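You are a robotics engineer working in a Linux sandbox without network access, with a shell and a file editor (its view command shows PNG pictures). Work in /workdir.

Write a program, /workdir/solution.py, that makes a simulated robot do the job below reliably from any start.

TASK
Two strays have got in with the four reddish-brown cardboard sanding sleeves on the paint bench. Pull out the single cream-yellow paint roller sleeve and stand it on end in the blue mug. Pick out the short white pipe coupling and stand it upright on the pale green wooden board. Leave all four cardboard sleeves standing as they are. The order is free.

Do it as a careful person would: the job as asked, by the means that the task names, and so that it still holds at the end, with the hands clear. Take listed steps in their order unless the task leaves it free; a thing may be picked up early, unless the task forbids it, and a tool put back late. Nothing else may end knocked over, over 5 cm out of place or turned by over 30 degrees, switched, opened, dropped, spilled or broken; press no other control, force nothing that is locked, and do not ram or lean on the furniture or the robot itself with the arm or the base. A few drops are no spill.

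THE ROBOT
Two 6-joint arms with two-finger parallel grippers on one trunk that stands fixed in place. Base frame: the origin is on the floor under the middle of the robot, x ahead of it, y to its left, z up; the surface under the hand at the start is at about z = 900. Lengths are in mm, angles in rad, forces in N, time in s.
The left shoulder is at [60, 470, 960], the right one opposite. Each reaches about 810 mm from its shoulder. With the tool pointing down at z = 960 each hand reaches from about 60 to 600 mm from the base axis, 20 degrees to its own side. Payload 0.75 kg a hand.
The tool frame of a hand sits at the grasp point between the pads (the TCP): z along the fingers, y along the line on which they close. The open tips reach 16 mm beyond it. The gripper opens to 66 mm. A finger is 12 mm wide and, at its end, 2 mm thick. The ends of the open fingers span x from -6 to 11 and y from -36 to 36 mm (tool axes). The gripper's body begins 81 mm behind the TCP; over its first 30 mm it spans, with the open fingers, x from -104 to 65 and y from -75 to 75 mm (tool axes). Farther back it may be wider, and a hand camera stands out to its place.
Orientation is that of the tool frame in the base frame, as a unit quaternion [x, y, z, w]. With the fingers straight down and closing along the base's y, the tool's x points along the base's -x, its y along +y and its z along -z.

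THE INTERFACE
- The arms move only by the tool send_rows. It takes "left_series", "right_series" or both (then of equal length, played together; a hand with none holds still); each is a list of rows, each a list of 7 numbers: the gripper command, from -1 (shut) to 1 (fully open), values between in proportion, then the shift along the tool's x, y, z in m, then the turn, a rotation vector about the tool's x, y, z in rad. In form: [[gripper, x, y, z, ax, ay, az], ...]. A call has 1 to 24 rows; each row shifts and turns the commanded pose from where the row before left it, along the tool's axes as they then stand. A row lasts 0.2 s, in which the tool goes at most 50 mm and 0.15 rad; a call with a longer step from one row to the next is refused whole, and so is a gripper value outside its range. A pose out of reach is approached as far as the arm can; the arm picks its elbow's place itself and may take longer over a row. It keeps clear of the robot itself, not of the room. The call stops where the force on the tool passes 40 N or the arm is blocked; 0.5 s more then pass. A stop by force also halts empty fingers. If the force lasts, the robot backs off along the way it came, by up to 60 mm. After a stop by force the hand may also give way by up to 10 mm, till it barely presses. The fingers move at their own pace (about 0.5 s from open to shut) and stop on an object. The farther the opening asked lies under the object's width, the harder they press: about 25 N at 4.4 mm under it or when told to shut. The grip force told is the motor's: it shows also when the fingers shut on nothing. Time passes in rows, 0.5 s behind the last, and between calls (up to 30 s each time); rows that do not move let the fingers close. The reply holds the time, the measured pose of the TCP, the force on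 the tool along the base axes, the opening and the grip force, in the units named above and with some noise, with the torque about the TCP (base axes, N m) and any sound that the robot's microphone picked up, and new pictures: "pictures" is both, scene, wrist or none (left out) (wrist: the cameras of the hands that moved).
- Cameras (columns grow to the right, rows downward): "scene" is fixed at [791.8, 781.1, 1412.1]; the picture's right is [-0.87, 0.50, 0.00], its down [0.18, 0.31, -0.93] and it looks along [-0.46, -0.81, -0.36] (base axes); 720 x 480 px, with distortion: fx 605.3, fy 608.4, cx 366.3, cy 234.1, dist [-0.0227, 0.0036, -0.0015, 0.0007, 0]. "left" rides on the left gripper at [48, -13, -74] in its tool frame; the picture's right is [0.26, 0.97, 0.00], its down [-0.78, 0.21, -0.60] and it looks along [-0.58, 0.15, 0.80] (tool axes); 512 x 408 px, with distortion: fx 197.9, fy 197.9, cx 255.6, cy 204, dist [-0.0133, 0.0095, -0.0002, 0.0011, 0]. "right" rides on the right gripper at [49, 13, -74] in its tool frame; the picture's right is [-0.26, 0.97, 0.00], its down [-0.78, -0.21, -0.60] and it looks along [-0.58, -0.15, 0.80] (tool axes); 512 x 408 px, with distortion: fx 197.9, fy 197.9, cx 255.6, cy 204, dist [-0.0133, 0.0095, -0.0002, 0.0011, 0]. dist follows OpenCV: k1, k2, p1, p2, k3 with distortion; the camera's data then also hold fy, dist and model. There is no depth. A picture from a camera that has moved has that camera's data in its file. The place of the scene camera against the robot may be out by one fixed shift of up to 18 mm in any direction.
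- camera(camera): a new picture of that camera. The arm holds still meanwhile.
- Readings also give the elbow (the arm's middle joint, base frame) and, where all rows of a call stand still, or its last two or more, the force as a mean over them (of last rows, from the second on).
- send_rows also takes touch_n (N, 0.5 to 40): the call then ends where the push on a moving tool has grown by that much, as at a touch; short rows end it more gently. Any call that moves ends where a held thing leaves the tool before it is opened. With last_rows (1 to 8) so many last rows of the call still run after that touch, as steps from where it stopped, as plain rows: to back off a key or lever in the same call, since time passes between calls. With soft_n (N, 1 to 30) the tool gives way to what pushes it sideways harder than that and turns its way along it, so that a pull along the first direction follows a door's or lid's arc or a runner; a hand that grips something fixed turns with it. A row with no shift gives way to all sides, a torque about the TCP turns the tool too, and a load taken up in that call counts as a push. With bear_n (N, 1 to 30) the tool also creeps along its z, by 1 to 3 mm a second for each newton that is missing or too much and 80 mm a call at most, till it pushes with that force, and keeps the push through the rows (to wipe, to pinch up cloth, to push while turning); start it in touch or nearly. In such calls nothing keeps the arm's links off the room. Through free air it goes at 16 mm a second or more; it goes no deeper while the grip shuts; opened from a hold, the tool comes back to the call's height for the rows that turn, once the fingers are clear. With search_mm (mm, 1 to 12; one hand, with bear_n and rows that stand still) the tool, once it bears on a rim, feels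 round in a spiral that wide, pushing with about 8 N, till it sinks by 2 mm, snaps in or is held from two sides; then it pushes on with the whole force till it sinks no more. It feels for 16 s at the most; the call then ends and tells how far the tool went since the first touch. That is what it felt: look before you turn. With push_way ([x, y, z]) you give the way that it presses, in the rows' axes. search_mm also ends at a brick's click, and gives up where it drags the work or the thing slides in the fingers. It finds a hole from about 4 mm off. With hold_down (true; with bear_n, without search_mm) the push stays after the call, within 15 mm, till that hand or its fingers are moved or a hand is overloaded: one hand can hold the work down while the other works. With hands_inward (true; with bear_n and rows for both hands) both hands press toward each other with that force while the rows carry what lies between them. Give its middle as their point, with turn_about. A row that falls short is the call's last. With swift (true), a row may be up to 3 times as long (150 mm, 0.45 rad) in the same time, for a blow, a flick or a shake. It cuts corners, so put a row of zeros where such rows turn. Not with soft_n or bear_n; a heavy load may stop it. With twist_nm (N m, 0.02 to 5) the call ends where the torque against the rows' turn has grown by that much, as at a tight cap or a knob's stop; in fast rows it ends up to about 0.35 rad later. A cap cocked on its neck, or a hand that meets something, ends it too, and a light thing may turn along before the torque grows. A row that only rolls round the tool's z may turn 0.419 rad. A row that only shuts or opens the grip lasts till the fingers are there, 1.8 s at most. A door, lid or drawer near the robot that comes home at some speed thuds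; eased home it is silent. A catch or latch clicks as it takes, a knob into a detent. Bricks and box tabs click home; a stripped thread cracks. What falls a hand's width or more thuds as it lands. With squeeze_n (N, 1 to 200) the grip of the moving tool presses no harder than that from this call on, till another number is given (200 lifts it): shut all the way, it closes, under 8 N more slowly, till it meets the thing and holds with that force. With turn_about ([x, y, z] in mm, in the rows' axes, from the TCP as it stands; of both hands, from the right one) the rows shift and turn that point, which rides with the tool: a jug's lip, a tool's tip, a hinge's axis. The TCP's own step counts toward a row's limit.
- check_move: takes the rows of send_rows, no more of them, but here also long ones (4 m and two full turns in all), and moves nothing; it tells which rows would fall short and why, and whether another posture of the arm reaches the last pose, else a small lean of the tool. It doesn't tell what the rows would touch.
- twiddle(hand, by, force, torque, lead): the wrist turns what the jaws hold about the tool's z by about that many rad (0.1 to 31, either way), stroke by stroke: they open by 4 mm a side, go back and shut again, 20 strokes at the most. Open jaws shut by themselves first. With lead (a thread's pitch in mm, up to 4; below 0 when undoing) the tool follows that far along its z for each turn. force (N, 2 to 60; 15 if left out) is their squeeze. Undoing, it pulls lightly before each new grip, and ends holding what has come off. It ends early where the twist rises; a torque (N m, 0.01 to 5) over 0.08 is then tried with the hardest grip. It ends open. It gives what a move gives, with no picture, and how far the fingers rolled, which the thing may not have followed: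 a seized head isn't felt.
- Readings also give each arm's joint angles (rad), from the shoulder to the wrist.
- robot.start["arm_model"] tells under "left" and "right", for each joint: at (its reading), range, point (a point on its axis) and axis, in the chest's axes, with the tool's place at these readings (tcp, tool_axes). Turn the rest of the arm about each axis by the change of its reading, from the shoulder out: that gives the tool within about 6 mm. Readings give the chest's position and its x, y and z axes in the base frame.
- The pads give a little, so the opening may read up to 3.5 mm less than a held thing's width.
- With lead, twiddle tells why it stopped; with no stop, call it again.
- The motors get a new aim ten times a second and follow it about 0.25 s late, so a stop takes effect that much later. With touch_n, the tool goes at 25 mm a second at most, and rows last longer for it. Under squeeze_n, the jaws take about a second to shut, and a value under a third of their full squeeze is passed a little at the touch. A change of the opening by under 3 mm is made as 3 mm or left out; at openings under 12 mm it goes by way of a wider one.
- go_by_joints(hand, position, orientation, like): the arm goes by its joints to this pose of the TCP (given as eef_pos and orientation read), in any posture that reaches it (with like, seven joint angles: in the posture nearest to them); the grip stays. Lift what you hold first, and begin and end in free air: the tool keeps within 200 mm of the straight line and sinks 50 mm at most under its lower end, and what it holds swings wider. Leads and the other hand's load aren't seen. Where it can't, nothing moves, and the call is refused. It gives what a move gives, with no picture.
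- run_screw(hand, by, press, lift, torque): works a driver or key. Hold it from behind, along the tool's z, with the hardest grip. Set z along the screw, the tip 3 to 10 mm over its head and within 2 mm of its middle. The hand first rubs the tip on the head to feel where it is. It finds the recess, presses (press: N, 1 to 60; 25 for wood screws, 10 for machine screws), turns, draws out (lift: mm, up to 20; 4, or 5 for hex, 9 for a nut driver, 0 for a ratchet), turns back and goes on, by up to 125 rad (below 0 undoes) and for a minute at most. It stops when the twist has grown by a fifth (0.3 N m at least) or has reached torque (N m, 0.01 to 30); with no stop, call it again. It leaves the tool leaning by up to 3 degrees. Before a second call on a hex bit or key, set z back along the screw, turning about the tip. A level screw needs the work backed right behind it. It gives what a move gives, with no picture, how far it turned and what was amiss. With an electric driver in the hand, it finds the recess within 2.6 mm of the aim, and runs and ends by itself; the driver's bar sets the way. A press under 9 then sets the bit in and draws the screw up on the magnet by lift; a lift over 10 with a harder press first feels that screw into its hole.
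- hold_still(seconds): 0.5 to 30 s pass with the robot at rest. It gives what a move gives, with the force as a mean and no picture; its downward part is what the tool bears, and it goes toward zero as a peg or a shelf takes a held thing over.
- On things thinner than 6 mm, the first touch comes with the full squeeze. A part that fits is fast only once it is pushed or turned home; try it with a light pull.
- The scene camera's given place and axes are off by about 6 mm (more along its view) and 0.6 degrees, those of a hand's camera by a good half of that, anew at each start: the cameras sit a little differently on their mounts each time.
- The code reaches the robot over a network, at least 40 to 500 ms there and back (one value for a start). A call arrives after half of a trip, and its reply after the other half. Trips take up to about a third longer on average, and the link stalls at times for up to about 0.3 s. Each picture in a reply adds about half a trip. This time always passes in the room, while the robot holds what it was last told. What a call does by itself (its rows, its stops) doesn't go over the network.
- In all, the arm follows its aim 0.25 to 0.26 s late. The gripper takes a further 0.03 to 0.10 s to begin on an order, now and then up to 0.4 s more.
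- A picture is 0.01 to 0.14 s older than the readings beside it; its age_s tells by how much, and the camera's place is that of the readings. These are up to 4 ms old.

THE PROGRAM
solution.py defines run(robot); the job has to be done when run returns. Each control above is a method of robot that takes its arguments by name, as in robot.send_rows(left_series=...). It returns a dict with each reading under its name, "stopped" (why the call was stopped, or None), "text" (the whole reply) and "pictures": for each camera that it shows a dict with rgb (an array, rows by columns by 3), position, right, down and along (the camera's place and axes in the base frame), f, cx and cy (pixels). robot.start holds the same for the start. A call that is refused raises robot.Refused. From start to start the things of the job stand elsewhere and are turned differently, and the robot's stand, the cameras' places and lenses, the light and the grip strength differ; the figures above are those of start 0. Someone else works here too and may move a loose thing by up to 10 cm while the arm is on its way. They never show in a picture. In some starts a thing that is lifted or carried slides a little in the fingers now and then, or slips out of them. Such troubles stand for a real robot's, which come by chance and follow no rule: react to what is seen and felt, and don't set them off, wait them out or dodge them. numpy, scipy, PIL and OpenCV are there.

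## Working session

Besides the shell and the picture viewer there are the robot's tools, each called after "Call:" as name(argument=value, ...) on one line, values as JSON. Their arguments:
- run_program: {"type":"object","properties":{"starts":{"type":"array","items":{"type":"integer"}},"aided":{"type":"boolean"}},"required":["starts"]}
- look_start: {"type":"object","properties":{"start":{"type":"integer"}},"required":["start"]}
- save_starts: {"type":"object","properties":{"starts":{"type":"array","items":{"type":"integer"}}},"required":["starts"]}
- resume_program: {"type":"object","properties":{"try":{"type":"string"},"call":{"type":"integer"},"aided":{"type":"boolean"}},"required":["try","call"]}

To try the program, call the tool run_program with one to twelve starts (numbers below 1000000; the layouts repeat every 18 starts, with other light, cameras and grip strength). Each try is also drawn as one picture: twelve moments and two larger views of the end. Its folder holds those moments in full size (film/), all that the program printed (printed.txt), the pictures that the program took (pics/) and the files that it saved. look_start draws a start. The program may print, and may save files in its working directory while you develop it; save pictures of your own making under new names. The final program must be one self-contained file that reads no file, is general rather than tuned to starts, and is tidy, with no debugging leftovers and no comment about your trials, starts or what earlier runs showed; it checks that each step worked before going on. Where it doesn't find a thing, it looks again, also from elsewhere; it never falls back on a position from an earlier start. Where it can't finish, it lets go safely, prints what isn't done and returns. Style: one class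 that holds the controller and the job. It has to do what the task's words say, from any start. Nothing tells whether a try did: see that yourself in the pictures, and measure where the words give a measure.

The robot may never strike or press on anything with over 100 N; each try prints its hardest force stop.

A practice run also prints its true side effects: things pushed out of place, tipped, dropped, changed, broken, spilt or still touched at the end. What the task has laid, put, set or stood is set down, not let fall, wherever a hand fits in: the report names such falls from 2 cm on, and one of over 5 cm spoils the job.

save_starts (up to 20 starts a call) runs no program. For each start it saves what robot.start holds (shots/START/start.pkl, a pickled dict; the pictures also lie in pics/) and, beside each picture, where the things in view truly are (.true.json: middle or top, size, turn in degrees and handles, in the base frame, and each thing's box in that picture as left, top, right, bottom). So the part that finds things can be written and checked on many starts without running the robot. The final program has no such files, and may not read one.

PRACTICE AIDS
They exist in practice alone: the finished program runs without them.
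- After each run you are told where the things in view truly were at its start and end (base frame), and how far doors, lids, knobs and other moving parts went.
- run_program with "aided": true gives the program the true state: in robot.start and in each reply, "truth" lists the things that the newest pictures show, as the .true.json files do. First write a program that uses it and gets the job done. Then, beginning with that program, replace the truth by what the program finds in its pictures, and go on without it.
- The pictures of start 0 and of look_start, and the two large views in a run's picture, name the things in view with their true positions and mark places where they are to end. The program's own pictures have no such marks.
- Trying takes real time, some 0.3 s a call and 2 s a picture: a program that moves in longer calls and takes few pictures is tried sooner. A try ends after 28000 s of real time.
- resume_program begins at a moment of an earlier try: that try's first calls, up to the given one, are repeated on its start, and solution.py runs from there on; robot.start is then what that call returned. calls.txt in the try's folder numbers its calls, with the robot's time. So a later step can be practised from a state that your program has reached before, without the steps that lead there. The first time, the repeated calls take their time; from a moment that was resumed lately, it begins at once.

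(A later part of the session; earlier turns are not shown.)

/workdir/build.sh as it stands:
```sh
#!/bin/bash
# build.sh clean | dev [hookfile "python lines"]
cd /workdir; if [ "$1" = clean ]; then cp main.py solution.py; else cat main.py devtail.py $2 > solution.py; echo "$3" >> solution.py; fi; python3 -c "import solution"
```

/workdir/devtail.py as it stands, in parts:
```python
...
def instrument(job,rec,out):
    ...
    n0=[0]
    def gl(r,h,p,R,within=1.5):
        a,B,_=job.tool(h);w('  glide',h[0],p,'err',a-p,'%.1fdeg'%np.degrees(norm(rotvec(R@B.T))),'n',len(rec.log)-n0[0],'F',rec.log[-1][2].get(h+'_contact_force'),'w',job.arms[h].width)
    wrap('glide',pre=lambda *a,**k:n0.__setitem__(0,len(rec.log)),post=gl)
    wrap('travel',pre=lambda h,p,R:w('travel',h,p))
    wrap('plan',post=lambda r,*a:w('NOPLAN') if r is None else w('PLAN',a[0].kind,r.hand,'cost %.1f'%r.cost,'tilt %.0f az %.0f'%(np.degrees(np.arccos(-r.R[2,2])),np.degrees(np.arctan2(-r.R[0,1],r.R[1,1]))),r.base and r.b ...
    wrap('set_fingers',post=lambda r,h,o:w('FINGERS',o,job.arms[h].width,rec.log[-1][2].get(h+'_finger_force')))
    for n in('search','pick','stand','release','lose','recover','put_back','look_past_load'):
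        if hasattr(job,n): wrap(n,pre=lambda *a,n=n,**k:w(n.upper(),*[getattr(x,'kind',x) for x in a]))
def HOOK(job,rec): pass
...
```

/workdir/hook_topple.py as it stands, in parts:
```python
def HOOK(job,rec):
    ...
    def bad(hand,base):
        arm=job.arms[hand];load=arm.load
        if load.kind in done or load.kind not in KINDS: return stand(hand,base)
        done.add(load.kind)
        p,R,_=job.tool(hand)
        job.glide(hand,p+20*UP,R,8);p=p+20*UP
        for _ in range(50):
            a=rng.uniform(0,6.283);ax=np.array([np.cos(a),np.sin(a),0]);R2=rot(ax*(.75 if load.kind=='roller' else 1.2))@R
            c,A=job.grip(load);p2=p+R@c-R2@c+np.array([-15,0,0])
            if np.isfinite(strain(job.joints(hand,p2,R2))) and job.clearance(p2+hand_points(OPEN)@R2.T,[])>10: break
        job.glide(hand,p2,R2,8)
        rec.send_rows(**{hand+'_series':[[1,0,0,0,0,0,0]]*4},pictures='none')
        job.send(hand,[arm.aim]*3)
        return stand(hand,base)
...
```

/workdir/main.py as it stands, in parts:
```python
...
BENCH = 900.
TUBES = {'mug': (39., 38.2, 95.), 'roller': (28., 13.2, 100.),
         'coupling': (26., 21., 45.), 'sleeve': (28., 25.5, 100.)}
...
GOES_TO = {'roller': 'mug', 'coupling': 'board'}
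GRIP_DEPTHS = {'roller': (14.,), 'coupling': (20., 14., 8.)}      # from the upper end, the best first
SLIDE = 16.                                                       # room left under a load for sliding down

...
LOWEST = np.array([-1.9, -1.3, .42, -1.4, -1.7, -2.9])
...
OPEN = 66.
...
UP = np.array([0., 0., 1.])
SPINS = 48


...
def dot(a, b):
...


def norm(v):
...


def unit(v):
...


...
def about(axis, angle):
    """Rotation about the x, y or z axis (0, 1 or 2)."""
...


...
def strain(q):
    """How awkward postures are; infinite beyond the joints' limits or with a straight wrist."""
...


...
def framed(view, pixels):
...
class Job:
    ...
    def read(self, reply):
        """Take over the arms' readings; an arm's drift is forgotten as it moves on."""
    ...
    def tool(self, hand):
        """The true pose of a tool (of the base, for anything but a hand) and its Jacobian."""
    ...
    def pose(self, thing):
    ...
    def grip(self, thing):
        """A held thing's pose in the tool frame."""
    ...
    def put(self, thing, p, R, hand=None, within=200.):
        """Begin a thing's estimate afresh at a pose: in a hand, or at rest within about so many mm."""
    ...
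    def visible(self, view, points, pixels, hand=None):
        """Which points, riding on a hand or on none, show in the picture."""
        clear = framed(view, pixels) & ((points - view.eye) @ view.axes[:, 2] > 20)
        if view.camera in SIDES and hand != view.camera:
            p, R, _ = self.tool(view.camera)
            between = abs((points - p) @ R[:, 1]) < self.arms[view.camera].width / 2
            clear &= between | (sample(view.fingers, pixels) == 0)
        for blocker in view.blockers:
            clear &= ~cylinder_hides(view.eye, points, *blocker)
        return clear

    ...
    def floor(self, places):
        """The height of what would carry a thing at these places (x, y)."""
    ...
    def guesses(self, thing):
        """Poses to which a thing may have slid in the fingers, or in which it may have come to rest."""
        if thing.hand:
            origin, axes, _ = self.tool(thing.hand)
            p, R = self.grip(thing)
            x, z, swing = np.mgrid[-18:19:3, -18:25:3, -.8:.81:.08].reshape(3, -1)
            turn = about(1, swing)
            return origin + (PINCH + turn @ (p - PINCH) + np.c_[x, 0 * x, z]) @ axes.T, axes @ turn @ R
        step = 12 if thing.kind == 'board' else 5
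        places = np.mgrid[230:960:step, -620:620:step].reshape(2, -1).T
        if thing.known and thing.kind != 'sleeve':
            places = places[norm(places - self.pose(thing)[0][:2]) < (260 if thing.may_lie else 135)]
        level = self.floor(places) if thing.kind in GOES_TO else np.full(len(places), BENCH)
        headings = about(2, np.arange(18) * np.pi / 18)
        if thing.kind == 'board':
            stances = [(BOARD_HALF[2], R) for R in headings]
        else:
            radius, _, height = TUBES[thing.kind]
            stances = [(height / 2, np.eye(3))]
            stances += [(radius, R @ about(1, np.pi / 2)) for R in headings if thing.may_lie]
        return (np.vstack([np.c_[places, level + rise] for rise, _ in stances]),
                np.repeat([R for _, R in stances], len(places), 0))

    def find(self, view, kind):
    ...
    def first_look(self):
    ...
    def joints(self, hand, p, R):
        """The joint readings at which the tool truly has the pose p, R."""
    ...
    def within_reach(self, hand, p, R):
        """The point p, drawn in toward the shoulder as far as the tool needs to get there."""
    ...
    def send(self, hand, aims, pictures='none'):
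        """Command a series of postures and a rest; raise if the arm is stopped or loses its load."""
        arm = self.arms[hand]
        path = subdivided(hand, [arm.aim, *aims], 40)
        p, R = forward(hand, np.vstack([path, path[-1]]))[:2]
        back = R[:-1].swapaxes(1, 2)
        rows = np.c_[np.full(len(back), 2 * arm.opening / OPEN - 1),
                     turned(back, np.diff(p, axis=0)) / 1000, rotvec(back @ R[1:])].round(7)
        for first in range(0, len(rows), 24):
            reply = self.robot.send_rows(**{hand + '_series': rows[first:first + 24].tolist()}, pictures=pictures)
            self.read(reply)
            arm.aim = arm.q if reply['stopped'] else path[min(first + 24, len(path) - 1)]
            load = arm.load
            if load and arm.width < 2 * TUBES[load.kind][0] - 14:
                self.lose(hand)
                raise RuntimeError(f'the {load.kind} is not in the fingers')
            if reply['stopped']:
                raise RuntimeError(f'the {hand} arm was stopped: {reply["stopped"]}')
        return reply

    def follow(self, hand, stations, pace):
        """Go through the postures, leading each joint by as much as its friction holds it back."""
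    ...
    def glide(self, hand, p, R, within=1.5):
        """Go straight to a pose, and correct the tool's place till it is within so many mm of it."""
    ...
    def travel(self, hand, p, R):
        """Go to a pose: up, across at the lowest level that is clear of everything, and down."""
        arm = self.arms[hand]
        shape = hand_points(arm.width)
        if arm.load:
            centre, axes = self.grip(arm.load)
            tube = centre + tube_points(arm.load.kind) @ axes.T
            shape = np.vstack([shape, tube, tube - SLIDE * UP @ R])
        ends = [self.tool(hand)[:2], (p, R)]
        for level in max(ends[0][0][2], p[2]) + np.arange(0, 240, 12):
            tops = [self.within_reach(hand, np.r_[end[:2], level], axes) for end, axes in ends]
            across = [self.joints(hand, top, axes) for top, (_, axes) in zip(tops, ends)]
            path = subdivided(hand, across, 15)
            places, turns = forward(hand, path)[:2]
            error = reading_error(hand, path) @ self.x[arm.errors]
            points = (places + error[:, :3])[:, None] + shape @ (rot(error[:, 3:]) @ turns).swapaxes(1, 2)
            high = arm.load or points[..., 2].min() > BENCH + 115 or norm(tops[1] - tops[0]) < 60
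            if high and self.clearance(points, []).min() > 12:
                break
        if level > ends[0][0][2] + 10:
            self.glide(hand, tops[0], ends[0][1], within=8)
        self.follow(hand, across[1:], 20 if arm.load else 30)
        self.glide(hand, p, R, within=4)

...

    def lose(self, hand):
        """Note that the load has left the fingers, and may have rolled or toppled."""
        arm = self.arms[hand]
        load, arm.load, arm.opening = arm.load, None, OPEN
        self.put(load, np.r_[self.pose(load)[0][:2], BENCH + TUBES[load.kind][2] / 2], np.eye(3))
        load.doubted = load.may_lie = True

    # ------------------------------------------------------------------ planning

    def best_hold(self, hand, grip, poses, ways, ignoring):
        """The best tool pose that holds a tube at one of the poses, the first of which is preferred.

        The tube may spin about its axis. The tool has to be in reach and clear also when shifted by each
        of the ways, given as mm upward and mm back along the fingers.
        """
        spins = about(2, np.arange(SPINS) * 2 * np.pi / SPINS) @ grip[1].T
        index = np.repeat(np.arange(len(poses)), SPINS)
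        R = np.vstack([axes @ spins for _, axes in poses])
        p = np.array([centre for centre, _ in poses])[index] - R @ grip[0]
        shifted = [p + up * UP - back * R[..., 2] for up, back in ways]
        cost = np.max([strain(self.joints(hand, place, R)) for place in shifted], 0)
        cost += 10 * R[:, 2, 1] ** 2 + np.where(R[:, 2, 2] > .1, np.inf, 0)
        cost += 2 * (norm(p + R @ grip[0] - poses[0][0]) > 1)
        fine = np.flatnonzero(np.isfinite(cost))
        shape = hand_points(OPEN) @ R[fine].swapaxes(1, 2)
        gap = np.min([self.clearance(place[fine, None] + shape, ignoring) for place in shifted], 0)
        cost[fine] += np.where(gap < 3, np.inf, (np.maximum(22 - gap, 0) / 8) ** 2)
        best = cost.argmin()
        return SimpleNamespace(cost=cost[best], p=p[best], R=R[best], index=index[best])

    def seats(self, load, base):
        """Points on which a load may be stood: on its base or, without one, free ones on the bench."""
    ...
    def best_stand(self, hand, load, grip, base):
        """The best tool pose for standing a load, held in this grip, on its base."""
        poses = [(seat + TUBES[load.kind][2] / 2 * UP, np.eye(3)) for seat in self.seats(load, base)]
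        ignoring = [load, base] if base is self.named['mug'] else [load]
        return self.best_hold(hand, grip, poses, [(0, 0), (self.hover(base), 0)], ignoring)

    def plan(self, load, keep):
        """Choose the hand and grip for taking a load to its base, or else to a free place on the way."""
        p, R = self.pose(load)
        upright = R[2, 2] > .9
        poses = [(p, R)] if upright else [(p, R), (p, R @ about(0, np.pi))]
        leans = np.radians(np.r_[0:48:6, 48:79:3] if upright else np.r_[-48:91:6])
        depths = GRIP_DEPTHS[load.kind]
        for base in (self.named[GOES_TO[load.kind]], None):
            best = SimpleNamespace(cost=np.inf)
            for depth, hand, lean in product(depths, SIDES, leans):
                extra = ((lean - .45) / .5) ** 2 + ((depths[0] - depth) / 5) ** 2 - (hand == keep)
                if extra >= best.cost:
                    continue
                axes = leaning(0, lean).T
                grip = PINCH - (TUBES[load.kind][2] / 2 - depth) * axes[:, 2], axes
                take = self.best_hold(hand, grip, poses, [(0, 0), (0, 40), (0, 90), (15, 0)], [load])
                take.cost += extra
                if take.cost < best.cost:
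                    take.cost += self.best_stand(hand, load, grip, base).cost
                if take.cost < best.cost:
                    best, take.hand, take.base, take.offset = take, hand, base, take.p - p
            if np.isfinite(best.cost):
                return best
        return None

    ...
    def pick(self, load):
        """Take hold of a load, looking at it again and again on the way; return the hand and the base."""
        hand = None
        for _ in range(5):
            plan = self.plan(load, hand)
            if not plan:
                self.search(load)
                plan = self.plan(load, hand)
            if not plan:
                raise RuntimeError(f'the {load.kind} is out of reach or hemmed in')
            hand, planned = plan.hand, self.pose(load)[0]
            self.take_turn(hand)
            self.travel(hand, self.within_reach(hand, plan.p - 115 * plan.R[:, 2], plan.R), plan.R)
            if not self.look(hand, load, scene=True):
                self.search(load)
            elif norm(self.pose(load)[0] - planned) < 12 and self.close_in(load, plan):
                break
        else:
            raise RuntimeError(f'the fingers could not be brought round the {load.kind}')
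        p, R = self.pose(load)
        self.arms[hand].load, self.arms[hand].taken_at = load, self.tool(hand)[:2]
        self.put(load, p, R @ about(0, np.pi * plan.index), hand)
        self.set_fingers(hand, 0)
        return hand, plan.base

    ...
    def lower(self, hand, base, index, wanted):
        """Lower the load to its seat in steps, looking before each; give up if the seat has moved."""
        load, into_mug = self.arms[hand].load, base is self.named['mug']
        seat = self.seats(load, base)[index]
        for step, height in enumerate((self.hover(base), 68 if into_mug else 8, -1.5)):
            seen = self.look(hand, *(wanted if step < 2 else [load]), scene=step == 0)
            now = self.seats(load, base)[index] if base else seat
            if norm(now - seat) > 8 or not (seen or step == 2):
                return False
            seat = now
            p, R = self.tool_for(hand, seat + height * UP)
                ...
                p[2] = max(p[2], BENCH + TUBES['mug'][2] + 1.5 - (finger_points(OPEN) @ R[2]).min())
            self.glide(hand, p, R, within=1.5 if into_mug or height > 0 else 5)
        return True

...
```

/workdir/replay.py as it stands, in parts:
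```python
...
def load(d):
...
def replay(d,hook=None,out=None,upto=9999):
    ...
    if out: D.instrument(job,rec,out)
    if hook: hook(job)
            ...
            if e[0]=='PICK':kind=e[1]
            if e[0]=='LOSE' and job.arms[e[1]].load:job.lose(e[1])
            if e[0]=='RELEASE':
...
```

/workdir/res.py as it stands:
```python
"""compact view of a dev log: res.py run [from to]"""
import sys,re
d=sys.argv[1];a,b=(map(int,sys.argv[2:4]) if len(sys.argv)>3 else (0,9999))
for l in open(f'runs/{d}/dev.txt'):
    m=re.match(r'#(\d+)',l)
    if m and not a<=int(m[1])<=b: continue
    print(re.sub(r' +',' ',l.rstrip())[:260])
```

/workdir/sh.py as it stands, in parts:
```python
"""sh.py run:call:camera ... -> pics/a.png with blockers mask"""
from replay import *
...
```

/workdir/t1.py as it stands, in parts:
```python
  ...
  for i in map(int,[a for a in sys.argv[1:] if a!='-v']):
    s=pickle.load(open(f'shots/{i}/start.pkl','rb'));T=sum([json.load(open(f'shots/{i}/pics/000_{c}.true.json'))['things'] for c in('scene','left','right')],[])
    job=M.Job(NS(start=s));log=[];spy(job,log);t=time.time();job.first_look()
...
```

```bash
cd /workdir && python3 sm.py 011 | cut -c1-420; python3 res.py 011_start16 20 90 | sed 's/| sl 4//; s/| bo[ ?][^|]*| co[ ?][^|]*//' | grep -v '^#[0-9]* [0-9]*s [rls]:' | cut -c1-150
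```

```text
011_start6 #115 ro/r/t24 (15 -1 24) LOSE#20 RECOVER#20 ro/r/t24 (16 -1 24) co/l/t18 (17 -1 18) LOSE#71 RECOVER#71 SEARCH#76 co/l/t45 (13 0 43) (4 1 42)
011_start11 #623 ro/r/t24 (14 0 24) LOSE#27 RECOVER#27 SEARCH#32 RECOVER#78 co/l/t18 (20 -2 18) LOSE#112 RECOVER#112 co/l/t18 (20 0 18) SEARCH#154 ro/l/t40 SEARCH#169 ro/l/t46 ro/l/t48 SEARCH#221 RECOVER#232 ro/l/t47 SEARCH#244 ro/l/t47 ro/l/t43 ro/l/t41 ro/l/t39 RECOVER#319 ro/l/t40 ro/l/t42 ro/l/t45 ro/l/t45 ro/l/t42 RECOVER#405 ro/l/t44 ro/l/t46 SEARCH#442 RECOVER#602
011_start16 #167 ro/r/t30 (15 0 30) LOSE#19 RECOVER#19 ro/l/t31 (15 0 58) (15 1 54) (14 -0 46) RECOVER#54 (14 -0 40) ro/r/t24 (15 -0 24) co/l/t24 (20 -2 24) LOSE#128 RECOVER#128 co/l/t24 (21 -0 24)
011_start17 #116 ro/r/t24 (14 -1 24) LOSE#20 RECOVER#20 ro/r/t18 (15 -1 18) co/r/t36 (20 -2 36) LOSE#69 RECOVER#69 co/r/t41 (21 -0 49)
#20 40s glide r [ 372.1 1.4 1067.6] err [ 0.2 1.7 -4.8] 0.4deg n 1 F [1.7, -0.6, -8.0] w 65.5
#21 42s glide r [ 313.4 -3.4 1119.1] err [-0. -0. -0.3] 0.5deg n 1 F [2.2, 1.5, -7.9] w 65.5
#22 43s FINGERS 66.0 65.5 0.2
#23 44s LOOK mu 378,-149,948 e-1,-1,-1 | ro 440,-93,928 t89.9 e-2,-4,-0 
#23 44s PICK roller
#23 44s PLAN roller left cost 7.0 tilt 31 az 98 mug [ -50.8 53.5 44.2 -13.4 54.1 -141.1]
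#23 44s travel right [ 270. -410. 1170.]
#24 48s glide r [ 313.3 -3.2 1170. ] err [-2. -2.4 5.7] 0.9deg n 1 F [-4.1, -22.6, -12.1] w 65.5
#26 54s glide r [ 270. -410. 1170.] err [ 1.2 0.6 -0.9] 0.4deg n 1 F [-0.3, 1.8, 8.5] w 65.5
#26 54s travel left [ 412.3 4.7 1033. ]
#29 64s glide l [ 412.3 4.7 1033. ] err [-1.4 0.3 -0.1] 0.2deg n 1 F [3.2, -4.6, 7.8] w 66.1
#30 66s LOOK mu 378,-148,948 e-1,-2,-1 | ro 440,-94,927 t90.0 e-2,-3,1 
#31 68s glide l [422. -22. 986.9] err [-1. 1.5 -2.2] 0.3deg n 1 F [-13.9, 17.9, -2.5] w 66.1
#32 69s LOOK mu 378,-148,948 e-1,-2,-1 | ro 440,-94,927 t89.9 e-2,-3,1 
#33 71s glide l [427.3 -36.3 960.9] err [ 1.2 -0.2 -0.5] 0.3deg n 1 F [-14.8, 19.3, -2.3] w 66.1
#34 72s LOOK mu 378,-148,948 e-2,-2,-1 | ro 440,-94,927 t90.0 e-2,-3,1 
#35 74s glide l [433.2 -51.7 933.5] err [-0.3 0.6 0.5] 0.5deg n 1 F [-15.9, 20.6, -1.5] w 66.1
#36 75s LOOK mu?378,-148,948 e-2,-2,-1 | ro 440,-94,927 t90.0 e-2,-3,1 
#37 77s FINGERS 0 56.0 33.3
#38 78s glide l [433. -52.3 959.1] err [-1.4 0.4 -7.3] 1.0deg n 1 F [-4.2, 4.0, -9.1] w 56.0
#39 79s LOOK mu?378,-148,948 e-2,-2,-1 | ro 439,-93,944 t87.6 e-2,-3,2 | grip depth 14.7 off 0.5 y -0.3 lean 58.3 roll -0.1 
#39 79s STAND left mug
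#39 79s travel left [ 374.9 -141.7 1116.6]
#40 84s glide l [ 391.2 0.1 1128.6] err [0.3 0.9 0.4] 0.5deg n 1 F [-1.7, 1.0, -10.9] w 55.7
#43 95s glide l [ 374.9 -141.7 1116.6] err [ 0.4 -1.5 -2. ] 0.2deg n 1 F [13.0, -28.1, 9.7] w 55.7
#44 96s LOOK mu 378,-148,948 e-3,-1,-1 | ro 379,-154,1076 t4.8 e-1,-5,0 | grip depth 15.4 off 1.1 y -0.2 lean 53.7 roll -0.7 
#47 100s glide l [ 374.8 -141.7 1116.3] err [-0.1 0. -1.8] 0.6deg n 3 F [4.5, -8.9, 8.3] w 55.7
#48 101s LOOK mu?378,-148,948 e-3,-1,-1 | ro 378,-151,1071 t8.0 e-1,-2,0 | grip depth 13.8 off -0.2 y 1.1 lean 45.7 roll 1.3 
#49 101s LOOK mu 378,-148,948 e-3,-1,-1 | ro 379,-151,1071 t8.0 e-2,-2,0 | grip depth 13.8 off -0.2 y 1.1 lean 45.7 roll 1.3 
#51 105s glide l [ 374.9 -144.8 1069.6] err [-1.2 -0.2 -1.1] 0.3deg n 2 F [-7.6, 14.2, -5.5] w 55.7
#52 106s LOOK mu 378,-147,948 e-2,-1,-1 | ro 378,-148,1023 e-2,-2,1 | grip depth 13.7 off -0.4 y 1.3 lean 45.7 roll 1.6 
#54 110s RECOVER
#54 110s STAND left None
#54 110s travel left [ 399.1 2.5 1023.8]
#56 114s glide l [ 356.9 -107.2 1119.8] err [-0.4 1.9 5.2] 0.6deg n 2 F [16.1, -31.9, 14.3] w 55.1
#59 120s glide l [ 399.1 2.5 1023.8] err [ 0.4 -0.4 0.7] 0.4deg n 2 F [3.3, -2.9, 6.3] w 55.1
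#60 121s LOOK mu?377,-147,948 e-10,17,-1 | ro 405,-4,979 t5.8 e-3,-3,1 | grip depth 13.7 off -0.4 y 1.6 lean 39.9 roll 1.9 
#61 123s glide l [ 399.3 1.6 1024.1] err [-0.6 0.5 -1.8] 0.1deg n 1 F [-11.4, 15.9, -5.2] w 55.1
#62 124s LOOK mu?377,-147,948 e-10,17,-1 | ro 402,0,977 e-2,-3,1 | grip depth 13.7 off -0.3 y 1.6 lean 39.6 roll 1.8 
#67 130s glide l [ 399.3 1.7 1003.1] err [-0.3 -1.3 2.2] 0.4deg n 5 F [7.4, -9.7, -2.2] w 55.1
#68 131s LOOK mu?377,-147,948 e-10,17,-1 | ro 402,-1,961 e-3,-4,0 | grip depth 13.6 off -0.6 y 1.6 lean 39.7 roll 1.8 
#69 133s glide l [399.4 1.4 993.7] err [-1.2 -0. 3.5] 0.6deg n 1 F [-1.4, 1.9, 3.3] w 55.1
#69 133s RELEASE left
#70 135s FINGERS 66.0 66.1 0.1
#71 136s glide l [ 396.4 4. 1040.8] err [-1.7 1.1 -7. ] 0.8deg n 1 F [-1.2, 0.3, -9.7] w 66.1
#72 139s glide l [ 369.4 44.1 1103.1] err [2.3 0.8 4.7] 0.6deg n 1 F [12.1, -16.4, 5.4] w 66.1
#73 140s LOOK mu 370,-127,948 e-2,-3,-1 | ro 401,-1,950 e-2,-4,0 
#73 140s PICK roller
#73 140s PLAN roller right cost 0.0 tilt 24 az 53 mug [54.7 40.6 52.5 -2.4 63.5 -1.4]
#73 140s travel left [ 270. 410. 1170.]
#74 143s glide l [ 372.4 46. 1170. ] err [-1.8 2.7 2.3] 0.3deg n 1 F [-10.8, 13.4, -14.1] w 66.1
#76 148s glide l [ 270. 410. 1170.] err [ 1.5 0.3 -2.2] 0.6deg n 1 F [-5.0, 1.6, -5.8] w 66.1
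#76 148s travel right [ 372.2 -38.9 1100.5]
#79 155s glide r [ 372.2 -38.9 1100.5] err [-0.8 -1.5 3.5] 0.2deg n 2 F [-11.7, -17.6, -10.9] w 65.5
#80 156s LOOK mu 370,-127,948 e-2,-3,-1 | ro 401,-1,950 e-2,-4,-0 
#81 159s glide r [ 385.2 -22. 1052.1] err [ 0.5 -0.2 1.8] 0.6deg n 1 F [1.3, 3.9, 6.9] w 65.5
#82 160s LOOK mu?370,-127,948 e-2,-3,-1 | ro 401,-1,950 e-2,-4,-0 
#83 162s glide r [ 392.6 -12.4 1024.8] err [ 0.9 -0.4 0.5] 0.4deg n 1 F [1.0, 1.1, 5.8] w 65.5
#84 163s LOOK mu?370,-127,948 e-2,-3,-1 | ro 401,-1,950 e-2,-4,-0 
#85 165s glide r [400.5 -2.1 995.6] err [ 0.9 -1.1 0.3] 0.5deg n 1 F [0.9, 1.7, 5.8] w 65.5
#86 166s LOOK mu?370,-127,948 e-2,-3,-1 | ro 401,-1,950 e-2,-4,-0 
#87 168s FINGERS 0 57.1 32.6
#88 170s glide r [ 402. -3.4 1019.8] err [-0.6 0. -4.4] 0.4deg n 1 F [-3.1, -3.0, -9.1] w 57.1
#89 171s LOOK mu?370,-127,948 e-2,-3,-1 | ro 401,-3,972 e-1,-3,-0 | grip depth 15.3 off -0.3 y 0.1 lean 24.0 roll -0.7 
#89 171s STAND right mug
#89 171s travel right [ 369.2 -127.8 1118.2]
#90 174s glide r [ 394.2 -13.1 1118.2] err [-1.3 2.8 2.9] 0.5deg n 1 F [-15.9, -22.0, -16.0] w 57.1
```

View /workdir/runs/011_start16/film.png

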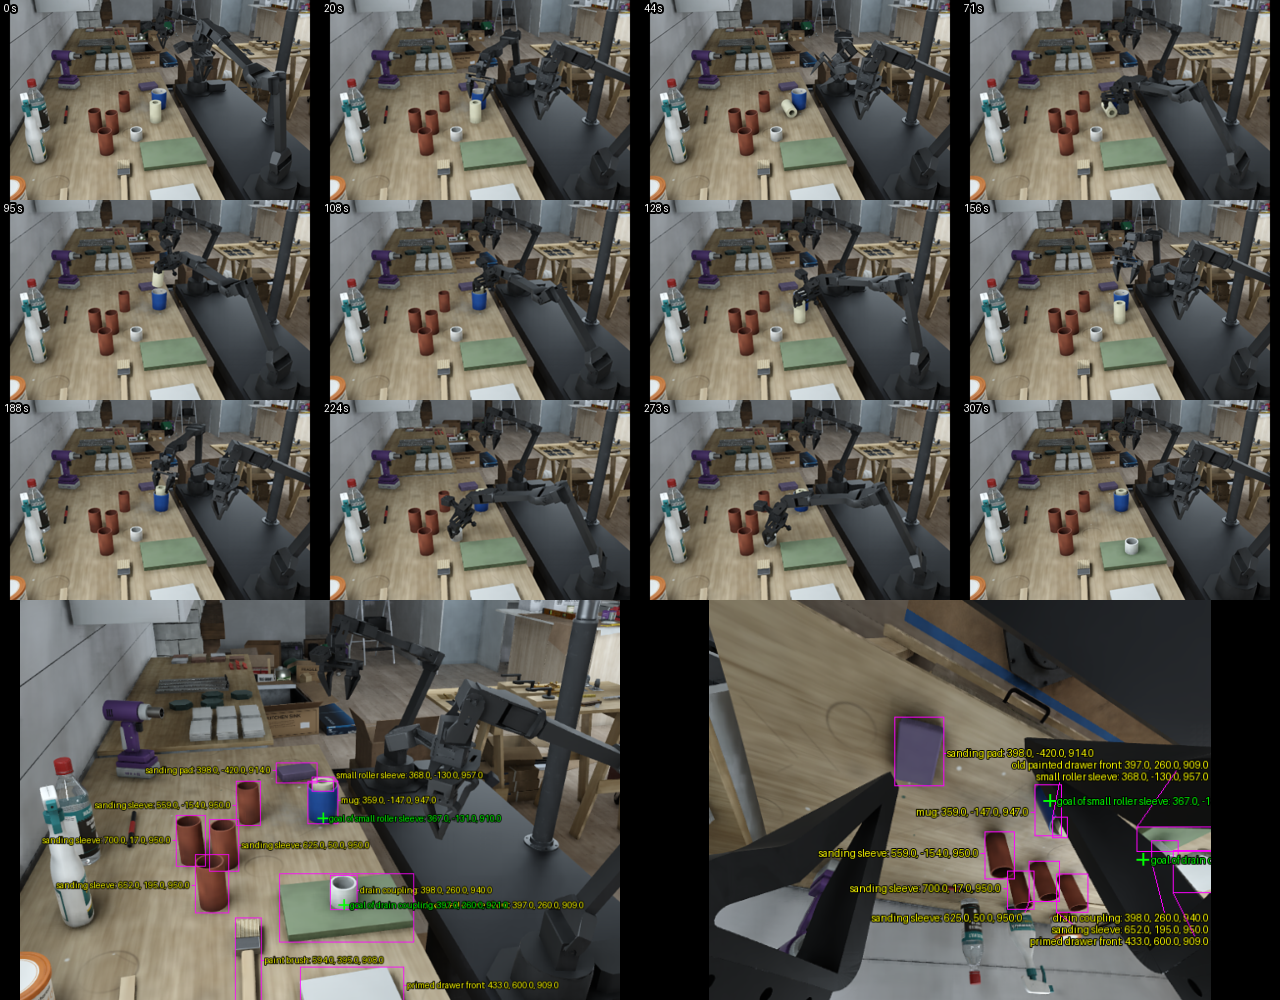

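```bash
cd /workdir && python3 - <<'E'
import pickle,numpy as np
for d,nm in(('011_start6','drain coupling'),('011_start17','drain coupling'),('011_start16','small roller sleeve')):
    L=pickle.load(open(f'runs/{d}/log.pkl','rb'));last=None;o=[]
    for i,(n,k,r) in enumerate(L):
        for t in r.get('truth',[]):
            if t['name']==nm:
                key={a:b for a,b in t.items() if a not in('name','box','size','yaw','centre','boxes')}
                if i in(0,len(L)-2) or (last and abs(t['centre'][2]-last['centre'][2])>25): o.append((i,{a:b for a,b in t.items() if a not in('name','box')}))
                last=t
    print(d,*o[:1],*o[-3:],sep='\n  ')
E
python3 res.py 011_start6 70 100 | sed 's/| sl 4//; s/mu[ ?][^|]*| ro[ ?][^|]*| //' | grep -v '^#[0-9]* [0-9]*s [rls]:' | grep -v glide| cut -c1-150;python3 res.py 011_start11 150 175 | sed 's/| sl 4//; s/| bo[ ?][^|]*| co[ ?][^|]*//' | grep -v glide| cut -c1-250
```

```text
011_start6
  (0, {'centre': [420.0, 77.0, 922.0], 'size': [52.0, 52.0, 45.0], 'yaw': -49.0, 'tilt': 0, 'foot_top_z': [900.0, 945.0]})
  (96, {'centre': [481.0, 115.0, 1009.0], 'size': [52.0, 52.0, 45.0], 'yaw': -69.0, 'tilt': 90, 'foot_top_z': [972.0, 1046.0]})
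  (99, {'centre': [438.0, 233.0, 960.0], 'size': [52.0, 52.0, 45.0], 'yaw': 15.0, 'tilt': 178, 'foot_top_z': [937.0, 984.0]})
  (114, {'centre': [440.0, 230.0, 940.0], 'size': [52.0, 52.0, 45.0], 'yaw': 16.0, 'tilt': 180, 'foot_top_z': [918.0, 963.0]})
011_start17
  (0, {'centre': [530.0, -107.0, 922.0], 'size': [52.0, 52.0, 45.0], 'yaw': 6.0, 'tilt': 0, 'foot_top_z': [900.0, 945.0]})
  (68, {'centre': [591.0, -142.0, 926.0], 'size': [52.0, 52.0, 45.0], 'yaw': 90.0, 'tilt': 90, 'foot_top_z': [889.0, 963.0]})
  (92, {'centre': [590.0, -143.0, 1034.0], 'size': [52.0, 52.0, 45.0], 'yaw': 90.0, 'tilt': 90, 'foot_top_z': [997.0, 1070.0]})
  (95, {'centre': [445.0, 49.0, 982.0], 'size': [52.0, 52.0, 45.0], 'yaw': 7.0, 'tilt': 179, 'foot_top_z': [959.0, 1005.0]})
011_start16
  (0, {'centre': [417.0, -15.0, 950.0], 'size': [56.0, 56.0, 100.0], 'yaw': -120.0, 'tilt': 0, 'foot_top_z': [900.0, 1000.0]})
  (97, {'centre': [369.0, -130.0, 1025.0], 'size': [56.0, 56.0, 100.0], 'yaw': -19.0, 'tilt': 180, 'foot_top_z': [975.0, 1075.0]})
  (99, {'centre': [368.0, -133.0, 974.0], 'size': [56.0, 56.0, 100.0], 'yaw': -19.0, 'tilt': 180, 'foot_top_z': [924.0, 1024.0]})
  (166, {'centre': [368.0, -130.0, 957.0], 'size': [56.0, 56.0, 100.0], 'yaw': -27.0, 'tilt': 180, 'foot_top_z': [907.0, 1007.0]})
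#71 135s LOSE left
#71 135s RECOVER
#74 141s FINGERS 66.0 65.7 0.0
#75 142s LOOK bo 440,239,909 e-1,-9,0 | co?405,81,922 e76,33,4 
#76 142s LOOK bo 440,239,909 e-1,-9,0 | co?405,81,922 e76,33,4 
#76 142s SEARCH coupling
#76 142s travel left [ 281. 119.6 1130. ]
#80 153s LOOK bo 439,239,909 e-0,-9,0 | co 486,120,924 t87.3 e-5,-6,2 
#80 153s PICK coupling
#80 153s PLAN coupling left cost 6.4 tilt 45 az -161 board [-54.5 44.7 64.8 44.3 67.6 91.3]
#80 153s travel left [ 392.8 88. 1009.4]
#84 166s LOOK bo 440,239,909 e-1,-9,0 | co 483,122,926 t86.6 e-2,-8,0 
#86 170s LOOK bo?439,239,909 e-0,-9,0 | co 483,122,926 t86.7 e-2,-8,0 
#88 173s LOOK bo?439,239,909 e-0,-9,0 | co 483,122,926 t87.0 e-2,-8,0 
#92 179s LOOK bo?439,239,909 e-0,-9,0 | co 483,122,926 t87.4 e-2,-8,0 
#93 180s FINGERS 0 50.9 29.3
#95 183s LOOK bo?439,239,909 e-0,-9,0 | co 482,122,944 t88.9 e-1,-8,1 | grip depth 13.4 off 0.0 y 0.3 lean 43.2 roll 0.9 
#95 183s STAND left board
#95 183s travel left [435.5 240.3 987. ]
#100 198s LOOK bo 440,238,909 e-1,-8,0 | co 439,241,968 t1.0 e-1,-8,-8 | grip depth 11.8 off 0.3 y 0.1 lean 42.3 roll 0.8 
#150 251s LOOK mu 470,-278,948 e-3,4,-1 | ro -- 
#150 251s l:fi99/99/1 l:bo93/58/1 l:co99/99/1 s:mu99/80/5 s:bo72/60/1 s:co88/86/3 s:ro*25/23/- s:ro*18/16/- s:ro*27/26/-
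#150 251s travel left [ 270. 410. 1170.]
#154 260s LOOK mu 470,-278,948 e-2,4,-1 | ro -- 
#154 260s r:fi99/97/0 r:mu88/85/12 s:mu99/80/5 s:bo72/60/1 s:co88/86/1 s:ro*21/20/- s:ro*22/20/- s:ro*25/23/-
#154 260s SEARCH roller
#154 260s travel right [ 350.5 -161.7 1130. ]
#157 268s LOOK mu 470,-278,948 e-3,4,-1 | ro -- 
#157 268s r:fi97/97/1 r:mu97/52/1 s:mu99/80/5 s:bo70/58/0 s:co84/82/1 s:ro*26/21/- s:ro*36/28/- s:ro*23/16/-
#158 268s LOOK mu 470,-278,948 e-3,4,-1 | ro -- 
#158 268s l:fi99/97/1 l:bo65/64/3 l:co89/89/3 l:ro*13/11/- l:ro*20/20/- l:ro*36/22/-
#158 268s travel right [ 299.1 -46.7 1130. ]
#161 275s LOOK mu 470,-278,948 e-3,4,-1 | ro 703,532,934 t88.2 e-502,-554,-860 
#161 275s r:fi99/93/1 r:mu85/43/6 r:bo96/50/3 r:co85/85/2 s:mu99/80/4 s:bo70/58/0 s:co86/83/1 r:ro*80/79/5
#161 275s PICK roller
#161 275s PLAN roller left cost 1.6 tilt 40 az 148 None [ 16.4 46.4 59.8 -40.4 48.3 -114.6]
#161 275s travel right [ 270. -410. 1170.]
#164 283s travel left [ 602.5 594.2 1028. ]
#168 295s LOOK mu 470,-278,948 e-3,4,-1 | ro?703,533,934 t88.1 e-502,-555,-860 
#168 295s l:fi99/99/30 l:ro14/13/- l:bo89/32/2 s:mu99/80/4 s:ro31/30/- s:bo70/58/0 s:co88/87/1 s:ro*19/18/- s:ro*26/24/-
#169 295s LOOK mu 470,-278,948 e-2,4,-1 | ro?703,532,934 t88.2 e-502,-554,-860 
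#169 295s r:fi99/99/1 r:mu85/83/12
#169 295s SEARCH roller
#169 295s travel left [ 555.2 471.8 1130. ]
#174 308s LOOK mu 470,-278,948 e-2,4,-1 | ro?703,532,934 t88.1 e-502,-554,-860 
#174 308s l:fi99/99/6 l:ro39/37/- s:mu99/80/4 s:ro36/34/- s:bo70/58/0 s:co88/86/1 l:ro*34/32/- l:ro*34/31/- s:ro*18/16/- s:ro*25/23/- s:ro*20/19/-
#175 308s LOOK mu 470,-278,948 e-2,4,-1 | ro?703,532,934 t88.1 e-502,-554,-860 
#175 308s r:fi97/97/2 r:mu89/87/10
#175 308s travel left [ 270. 410. 1170.]
```

```bash
cd /workdir && python3 res.py 011_start11 176 330 | grep -o '^#[0-9]* .*[lrs]:ro\*\?[789][0-9]/[0-9]*/[0-9][0-9]*' | sed -E 's/ .* ([lrs]:ro\*?[789])/ \1/' | tr '\n' ' '; cat > pic.py <<'E'
"""pic.py run:call:camera[:x0,y0,x1,y1] ... -> pics/a.png"""
import pickle,sys,cv2,numpy as np
ims=[];C={}
for a in sys.argv[1:]:
    d,i,cam,*box=a.split(':')
    if d not in C: C[d]=pickle.load(open(f'runs/{d}/log.pkl','rb'))
    i=int(i)
    while cam not in C[d][i][2].get('pictures',{}): i+=1
    im=cv2.imdecode(C[d][i][2]['pictures'][cam]['rgb'],1)[...,::-1]
    if box: x0,y0,x1,y1=map(int,box[0].split(','));im=im[y0:y1,x0:x1]
    im=cv2.resize(im,(512,408)).copy();cv2.putText(im,f'{d} #{i}',(3,15),0,.5,(0,255,255));ims.append(im)
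while len(ims)%3: ims.append(ims[0]*0)
cv2.imwrite('pics/a.png',np.vstack([np.hstack(ims[k:k+3]) for k in range(0,len(ims),3)]))
E
python3 pic.py 011_start6:55:left 011_start6:86:left 011_start6:108:left 011_start11:161:right 011_start11:221:left 011_start11:250:left
```

```text
#185 r:ro82/80/8 #211 r:ro78/62/5 #236 r:ro91/89/14 #260 r:ro83/80/7 #274 r:ro*78/78/1 #278 r:ro88/88/0 #283 r:ro97/93/0 #288 r:ro92/92/6 #292 r:ro*84/84/2 #298 r:ro94/94/3 #302 r:ro95/95/2 #306 r:ro87/79/2 #313 r:ro*82/77/1 #319 r:ro94/94/5 #329 r:ro86/86/2 
```

View /workdir/pics/a.png

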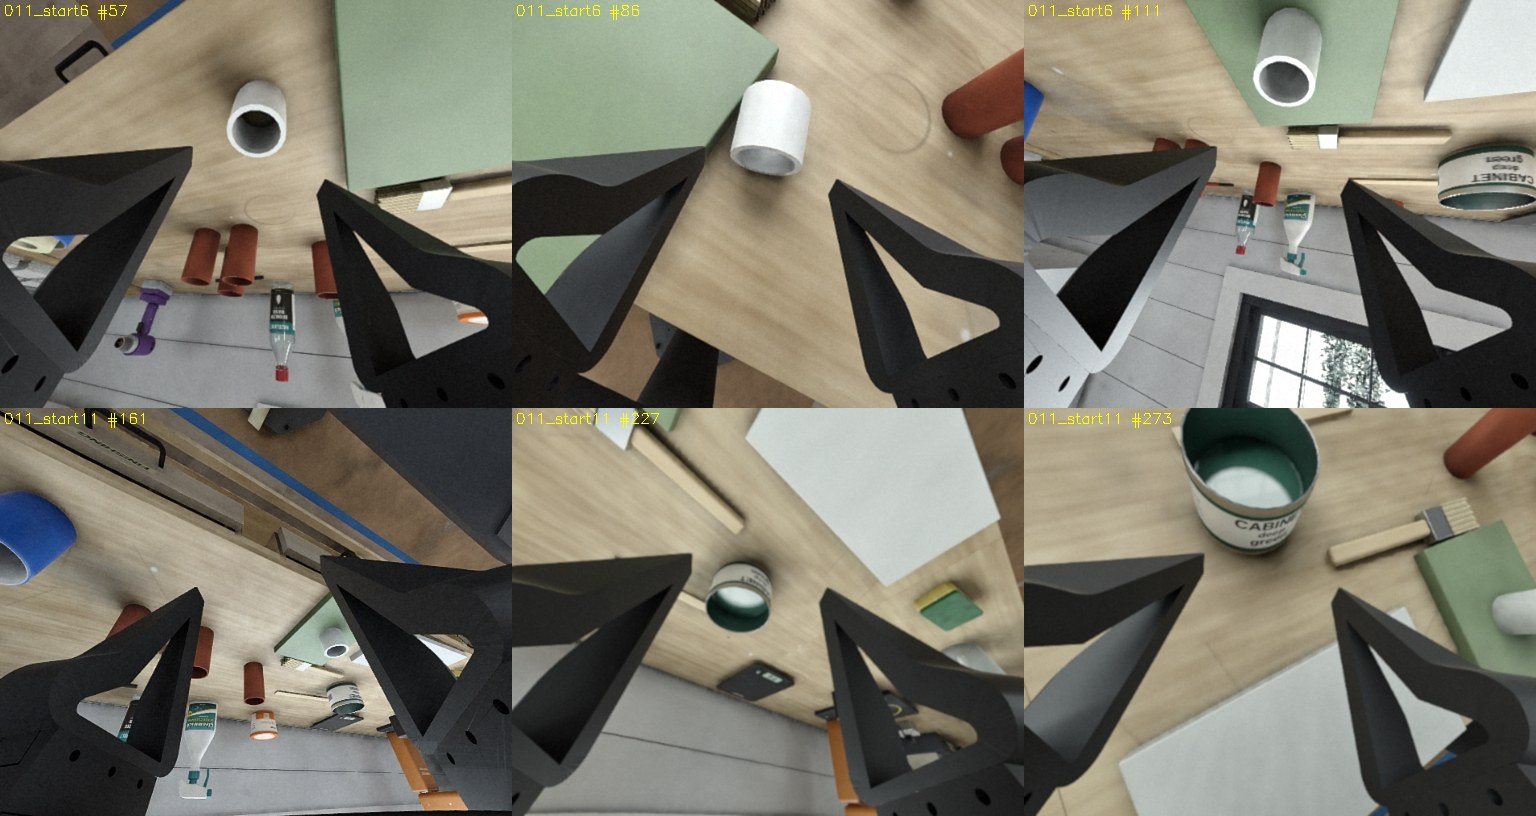

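```bash
cd /workdir && python3 - <<'E'
s=open('/workdir/main.py').read()
def rep(a,b,n=1):
    global s
    assert s.count(a)==n,(a,s.count(a))
    s=s.replace(a,b)
def between(a,b,new):
    global s
    i=s.index(a);j=s.index(b,i)
    s=s[:i]+new+s[j:]
# too far to tell
rep('''        clear = framed(view, pixels) & ((points - view.eye) @ view.axes[:, 2] > 20)
''','''        rays = points - view.eye
        clear = framed(view, pixels) & (rays @ view.axes[:, 2] > 20) & (norm(rays) < FARTHEST * view.focal[0])
''')
rep('''SPINS = 48
''','''FLIP = np.diag([1., -1., -1.])
FARTHEST = 2.8                                    # mm to a pixel beyond which a picture isn't trusted
SPINS = 48
''')
rep('''        return (np.vstack([np.c_[places, level + rise] for rise, _ in stances]),
                np.repeat([R for _, R in stances], len(places), 0))
''','''        p = np.vstack([np.c_[places, level + rise] for rise, _ in stances])
        R = np.repeat([R for _, R in stances], len(places), 0)
        if thing.may_lie:       # a tube topples with its upper end away from where it was
            before, axes = self.pose(thing)
            backward = dot(R[:, :, 2], axes[:, 2] + (p - before) * [.01, .01, 0]) < -1e-6
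            R[backward & (R[:, 2, 2] < .5)] @= FLIP
        return p, R
''')
rep("R[backward & (R[:, 2, 2] < .5)] @= FLIP","R = np.where((backward & (R[:, 2, 2] < .5))[:, None, None], R @ FLIP, R)")
rep("axes[:, 2] + (p - before) * [.01, .01, 0]) < -1e-6","axes[:, 2] + (p - before) / 100) < 0")
rep('''                self.lose(hand)
''','''                self.lose(hand, arm.p - p[0])
''')
between('''    def lose(''','''    # ------------------------------------------------------------------ planning''','''    def lose(self, hand, way):
        """Note that the load has fallen, a little way back along the move, and may have toppled."""
        arm = self.arms[hand]
        load, arm.load, arm.opening = arm.load, None, OPEN
        p = self.pose(load)[0] - unit(way) * min(norm(way), 35)
        self.put(load, np.r_[p[:2], BENCH + TUBES[load.kind][2] / 2], np.eye(3))
        load.doubted = load.may_lie = True

''')
rep('''        if level > ends[0][0][2] + 10:
            self.glide(hand, tops[0], ends[0][1], within=8)
''','''        start, axes = ends[0]
        if level > start[2] + 10:
            rise = [self.within_reach(hand, np.r_[start[:2], z], axes)
                    for z in np.linspace(start[2], level, int((level - start[2]) / 25) + 2)[1:]]
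            self.follow(hand, self.joints(hand, np.array(rise), axes), 14)
            if norm(self.tool(hand)[0] - tops[0]) > 10:
                self.glide(hand, tops[0], axes, within=8)
''')
rep('''    def best_hold(self, hand, grip, poses, ways, ignoring):
        """The best tool pose that holds a tube at one of the poses, the first of which is preferred.
''','''    def best_hold(self, hand, grip, poses, ways, ignoring):
        """The best tool pose that holds a tube at one of the poses, each given as centre, axes and cost.
''')
rep('''        R = np.vstack([axes @ spins for _, axes in poses])
        p = np.array([centre for centre, _ in poses])[index] - R @ grip[0]
''','''        centres, axes, cost = (np.array(part)[index] for part in zip(*poses))
        R = axes @ np.tile(spins, (len(poses), 1, 1))
        p = centres - R @ grip[0]
''')
rep('''        cost = np.max([strain(self.joints(hand, place, R)) for place in shifted], 0)
''','''        cost = cost + np.max([strain(self.joints(hand, place, R)) for place in shifted], 0)
''')
rep('''        cost += 2 * (norm(p + R @ grip[0] - poses[0][0]) > 1)
''','')
rep('''        poses = [(seat + TUBES[load.kind][2] / 2 * UP, np.eye(3)) for seat in self.seats(load, base)]
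''','''        poses = [(seat + TUBES[load.kind][2] / 2 * UP, np.eye(3), 2 * (k > 0))
                 for k, seat in enumerate(self.seats(load, base))]
''')
rep('''        poses = [(p, R)] if upright else [(p, R), (p, R @ about(0, np.pi))]
''','''        poses = [(p, R, 0)] + [(p, R @ FLIP, UPENDING[load.kind])] * (not upright)
''')
rep('''        for base in (self.named[GOES_TO[load.kind]], None):
''','''        bases = [self.named[GOES_TO[load.kind]], None]
        for base in bases if upright else reversed(bases):
''')
rep('''SLIDE = 16. ''','''UPENDING = {'roller': 0., 'coupling': 30.}                        # the cost of standing one the other way up
SLIDE = 16. ''')
rep("self.put(load, p, R @ about(0, np.pi * plan.index), hand)","self.put(load, p, R @ FLIP if plan.index else R, hand)")
rep('''            self.glide(hand, p, R, within=1.5 if into_mug''','''            if self.joints(hand, p, R)[2] < LOWEST[2] - .03:
                return False
            self.glide(hand, p, R, within=1.5 if into_mug''')
rep("give up if the seat has moved.","give up if the seat has moved or is too far.")
open('/workdir/main.py','w').write(s)
E
sed -i 's/job.lose(e\[1\])/job.lose(e[1],np.zeros(3))/' replay.py; sed -i "s/\*\[getattr(x,'kind',x) for x in a\]/*[getattr(x,'kind',x) for x in a[:1+(n!='lose')]]/" devtail.py; ./build.sh dev
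cat > t7.py <<'E'
"""feasibility of lying picks"""
from t1 import *
for i in map(int,sys.argv[2:]):
    s=pickle.load(open(f'shots/{i}/start.pkl','rb'));job=M.Job(NS(start=s));job.first_look();k=sys.argv[1]
    t=job.named[k];a=job.pose(t)[0];b=job.pose(job.named[M.GOES_TO[k]])[0];r=M.TUBES[k][0]
    for f in (0,.3):
        o=[];p=a+f*(b-a)
        for h in range(0,360,45):
            job.put(t,np.r_[p[:2],job.floor(p[None,:2])[0]+r],M.about(2,np.radians(h))@M.about(1,np.pi/2),within=1)
            t0=time.time();pl=job.plan(t,None);o.append('--' if pl is None else '%s%d:%.0f%s'%(pl.hand[0],pl.index,pl.cost,'' if pl.base is None else 'B'))
        print(i,p[:2].round(),*o,'%.1fs'%(time.time()-t0))
E
python3 t7.py coupling 0 1 3 6 8 14 17; python3 t7.py roller 0 1 3 6 8 14 17
```

```text
0 [428. -73.] r1:34 r1:47 l0:5 l0:4 r0:4 r0:17 l1:35 l1:34 1.0s
0 [403.  -7.] r1:36 r1:37 l0:4 l0:7 r0:6 r0:7 r0:10 r0:9 0.9s
1 [554. -49.] r1:33 r1:39 l0:13 l0:7 r0:3 r0:9 l1:43 l1:37 0.8s
1 [529.  25.] r1:36 r1:37 l0:4 l0:8 r0:6 r0:7 r0:11 l1:38 0.8s
3 [659.   5.] l1:50 r1:38 -- l0:8 l0:20 r0:8 -- l1:38 0.5s
3 [614.  71.] l1:34 r1:45 l0:9 l0:4 l0:4 r0:15 l1:39 l1:34 0.6s
0 [ 450. -152.] r1:4 r1:11 r1:10 r1:10 r0:4 r0:11 r0:10 r0:10 0.3s
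0 [ 440. -193.] r1:5 r0:9 r0:6 r0:3 r0:5 r1:9 r1:6 r1:3 0.4s
1 [ 575. -174.] r1:5 r1:9 r1:9 r0:4 r0:5 r0:9 r0:9 r1:4 0.2s
1 [ 555. -214.] r1:6 -- r0:8 r0:4 r0:6 -- r1:8 r1:4 0.3sTraceback (most recent call last):
  File "/workdir/t7.py", line 5, in <module>
    t=job.named[k];a=job.pose(t)[0];b=job.pose(job.named[M.GOES_TO[k]])[0];r=M.TUBES[k][0]
                                      ~~~~~~~~^^^^^^^^^^^^^^^^^^^^^^^^^
  File "/workdir/main.py", line 426, in pose
    return self.frame(thing)[:2]
           ~~~~~~~~~~^^^^^^^
  File "/workdir/main.py", line 423, in frame
    return self.attached(thing.hand, thing.block, thing.p, thing.R)
           ~~~~~~~~~~~~~^^^^^^^^^^^^^^^^^^^^^^^^^^^^^^^^^^^^^^^^^^^
  File "/workdir/main.py", line 415, in attached
    lever = axes @ (p + self.x[block][:3])
                    ~~^~~~~~~~~~~~~~~~~~~
TypeError: unsupported operand type(s) for +: 'NoneType' and 'float'
Traceback (most recent call last):
  File "/workdir/t7.py", line 5, in <module>
    t=job.named[k];a=job.pose(t)[0];b=job.pose(job.named[M.GOES_TO[k]])[0];r=M.TUBES[k][0]
                     ~~~~~~~~^^^
  File "/workdir/main.py", line 426, in pose
    return self.frame(thing)[:2]
           ~~~~~~~~~~^^^^^^^
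  File "/workdir/main.py", line 423, in frame
    return self.attached(thing.hand, thing.block, thing.p, thing.R)
           ~~~~~~~~~~~~~^^^^^^^^^^^^^^^^^^^^^^^^^^^^^^^^^^^^^^^^^^^
  File "/workdir/main.py", line 415, in attached
    lever = axes @ (p + self.x[block][:3])
                    ~~^~~~~~~~~~~~~~~~~~~
TypeError: unsupported operand type(s) for +: 'NoneType' and 'float'
```

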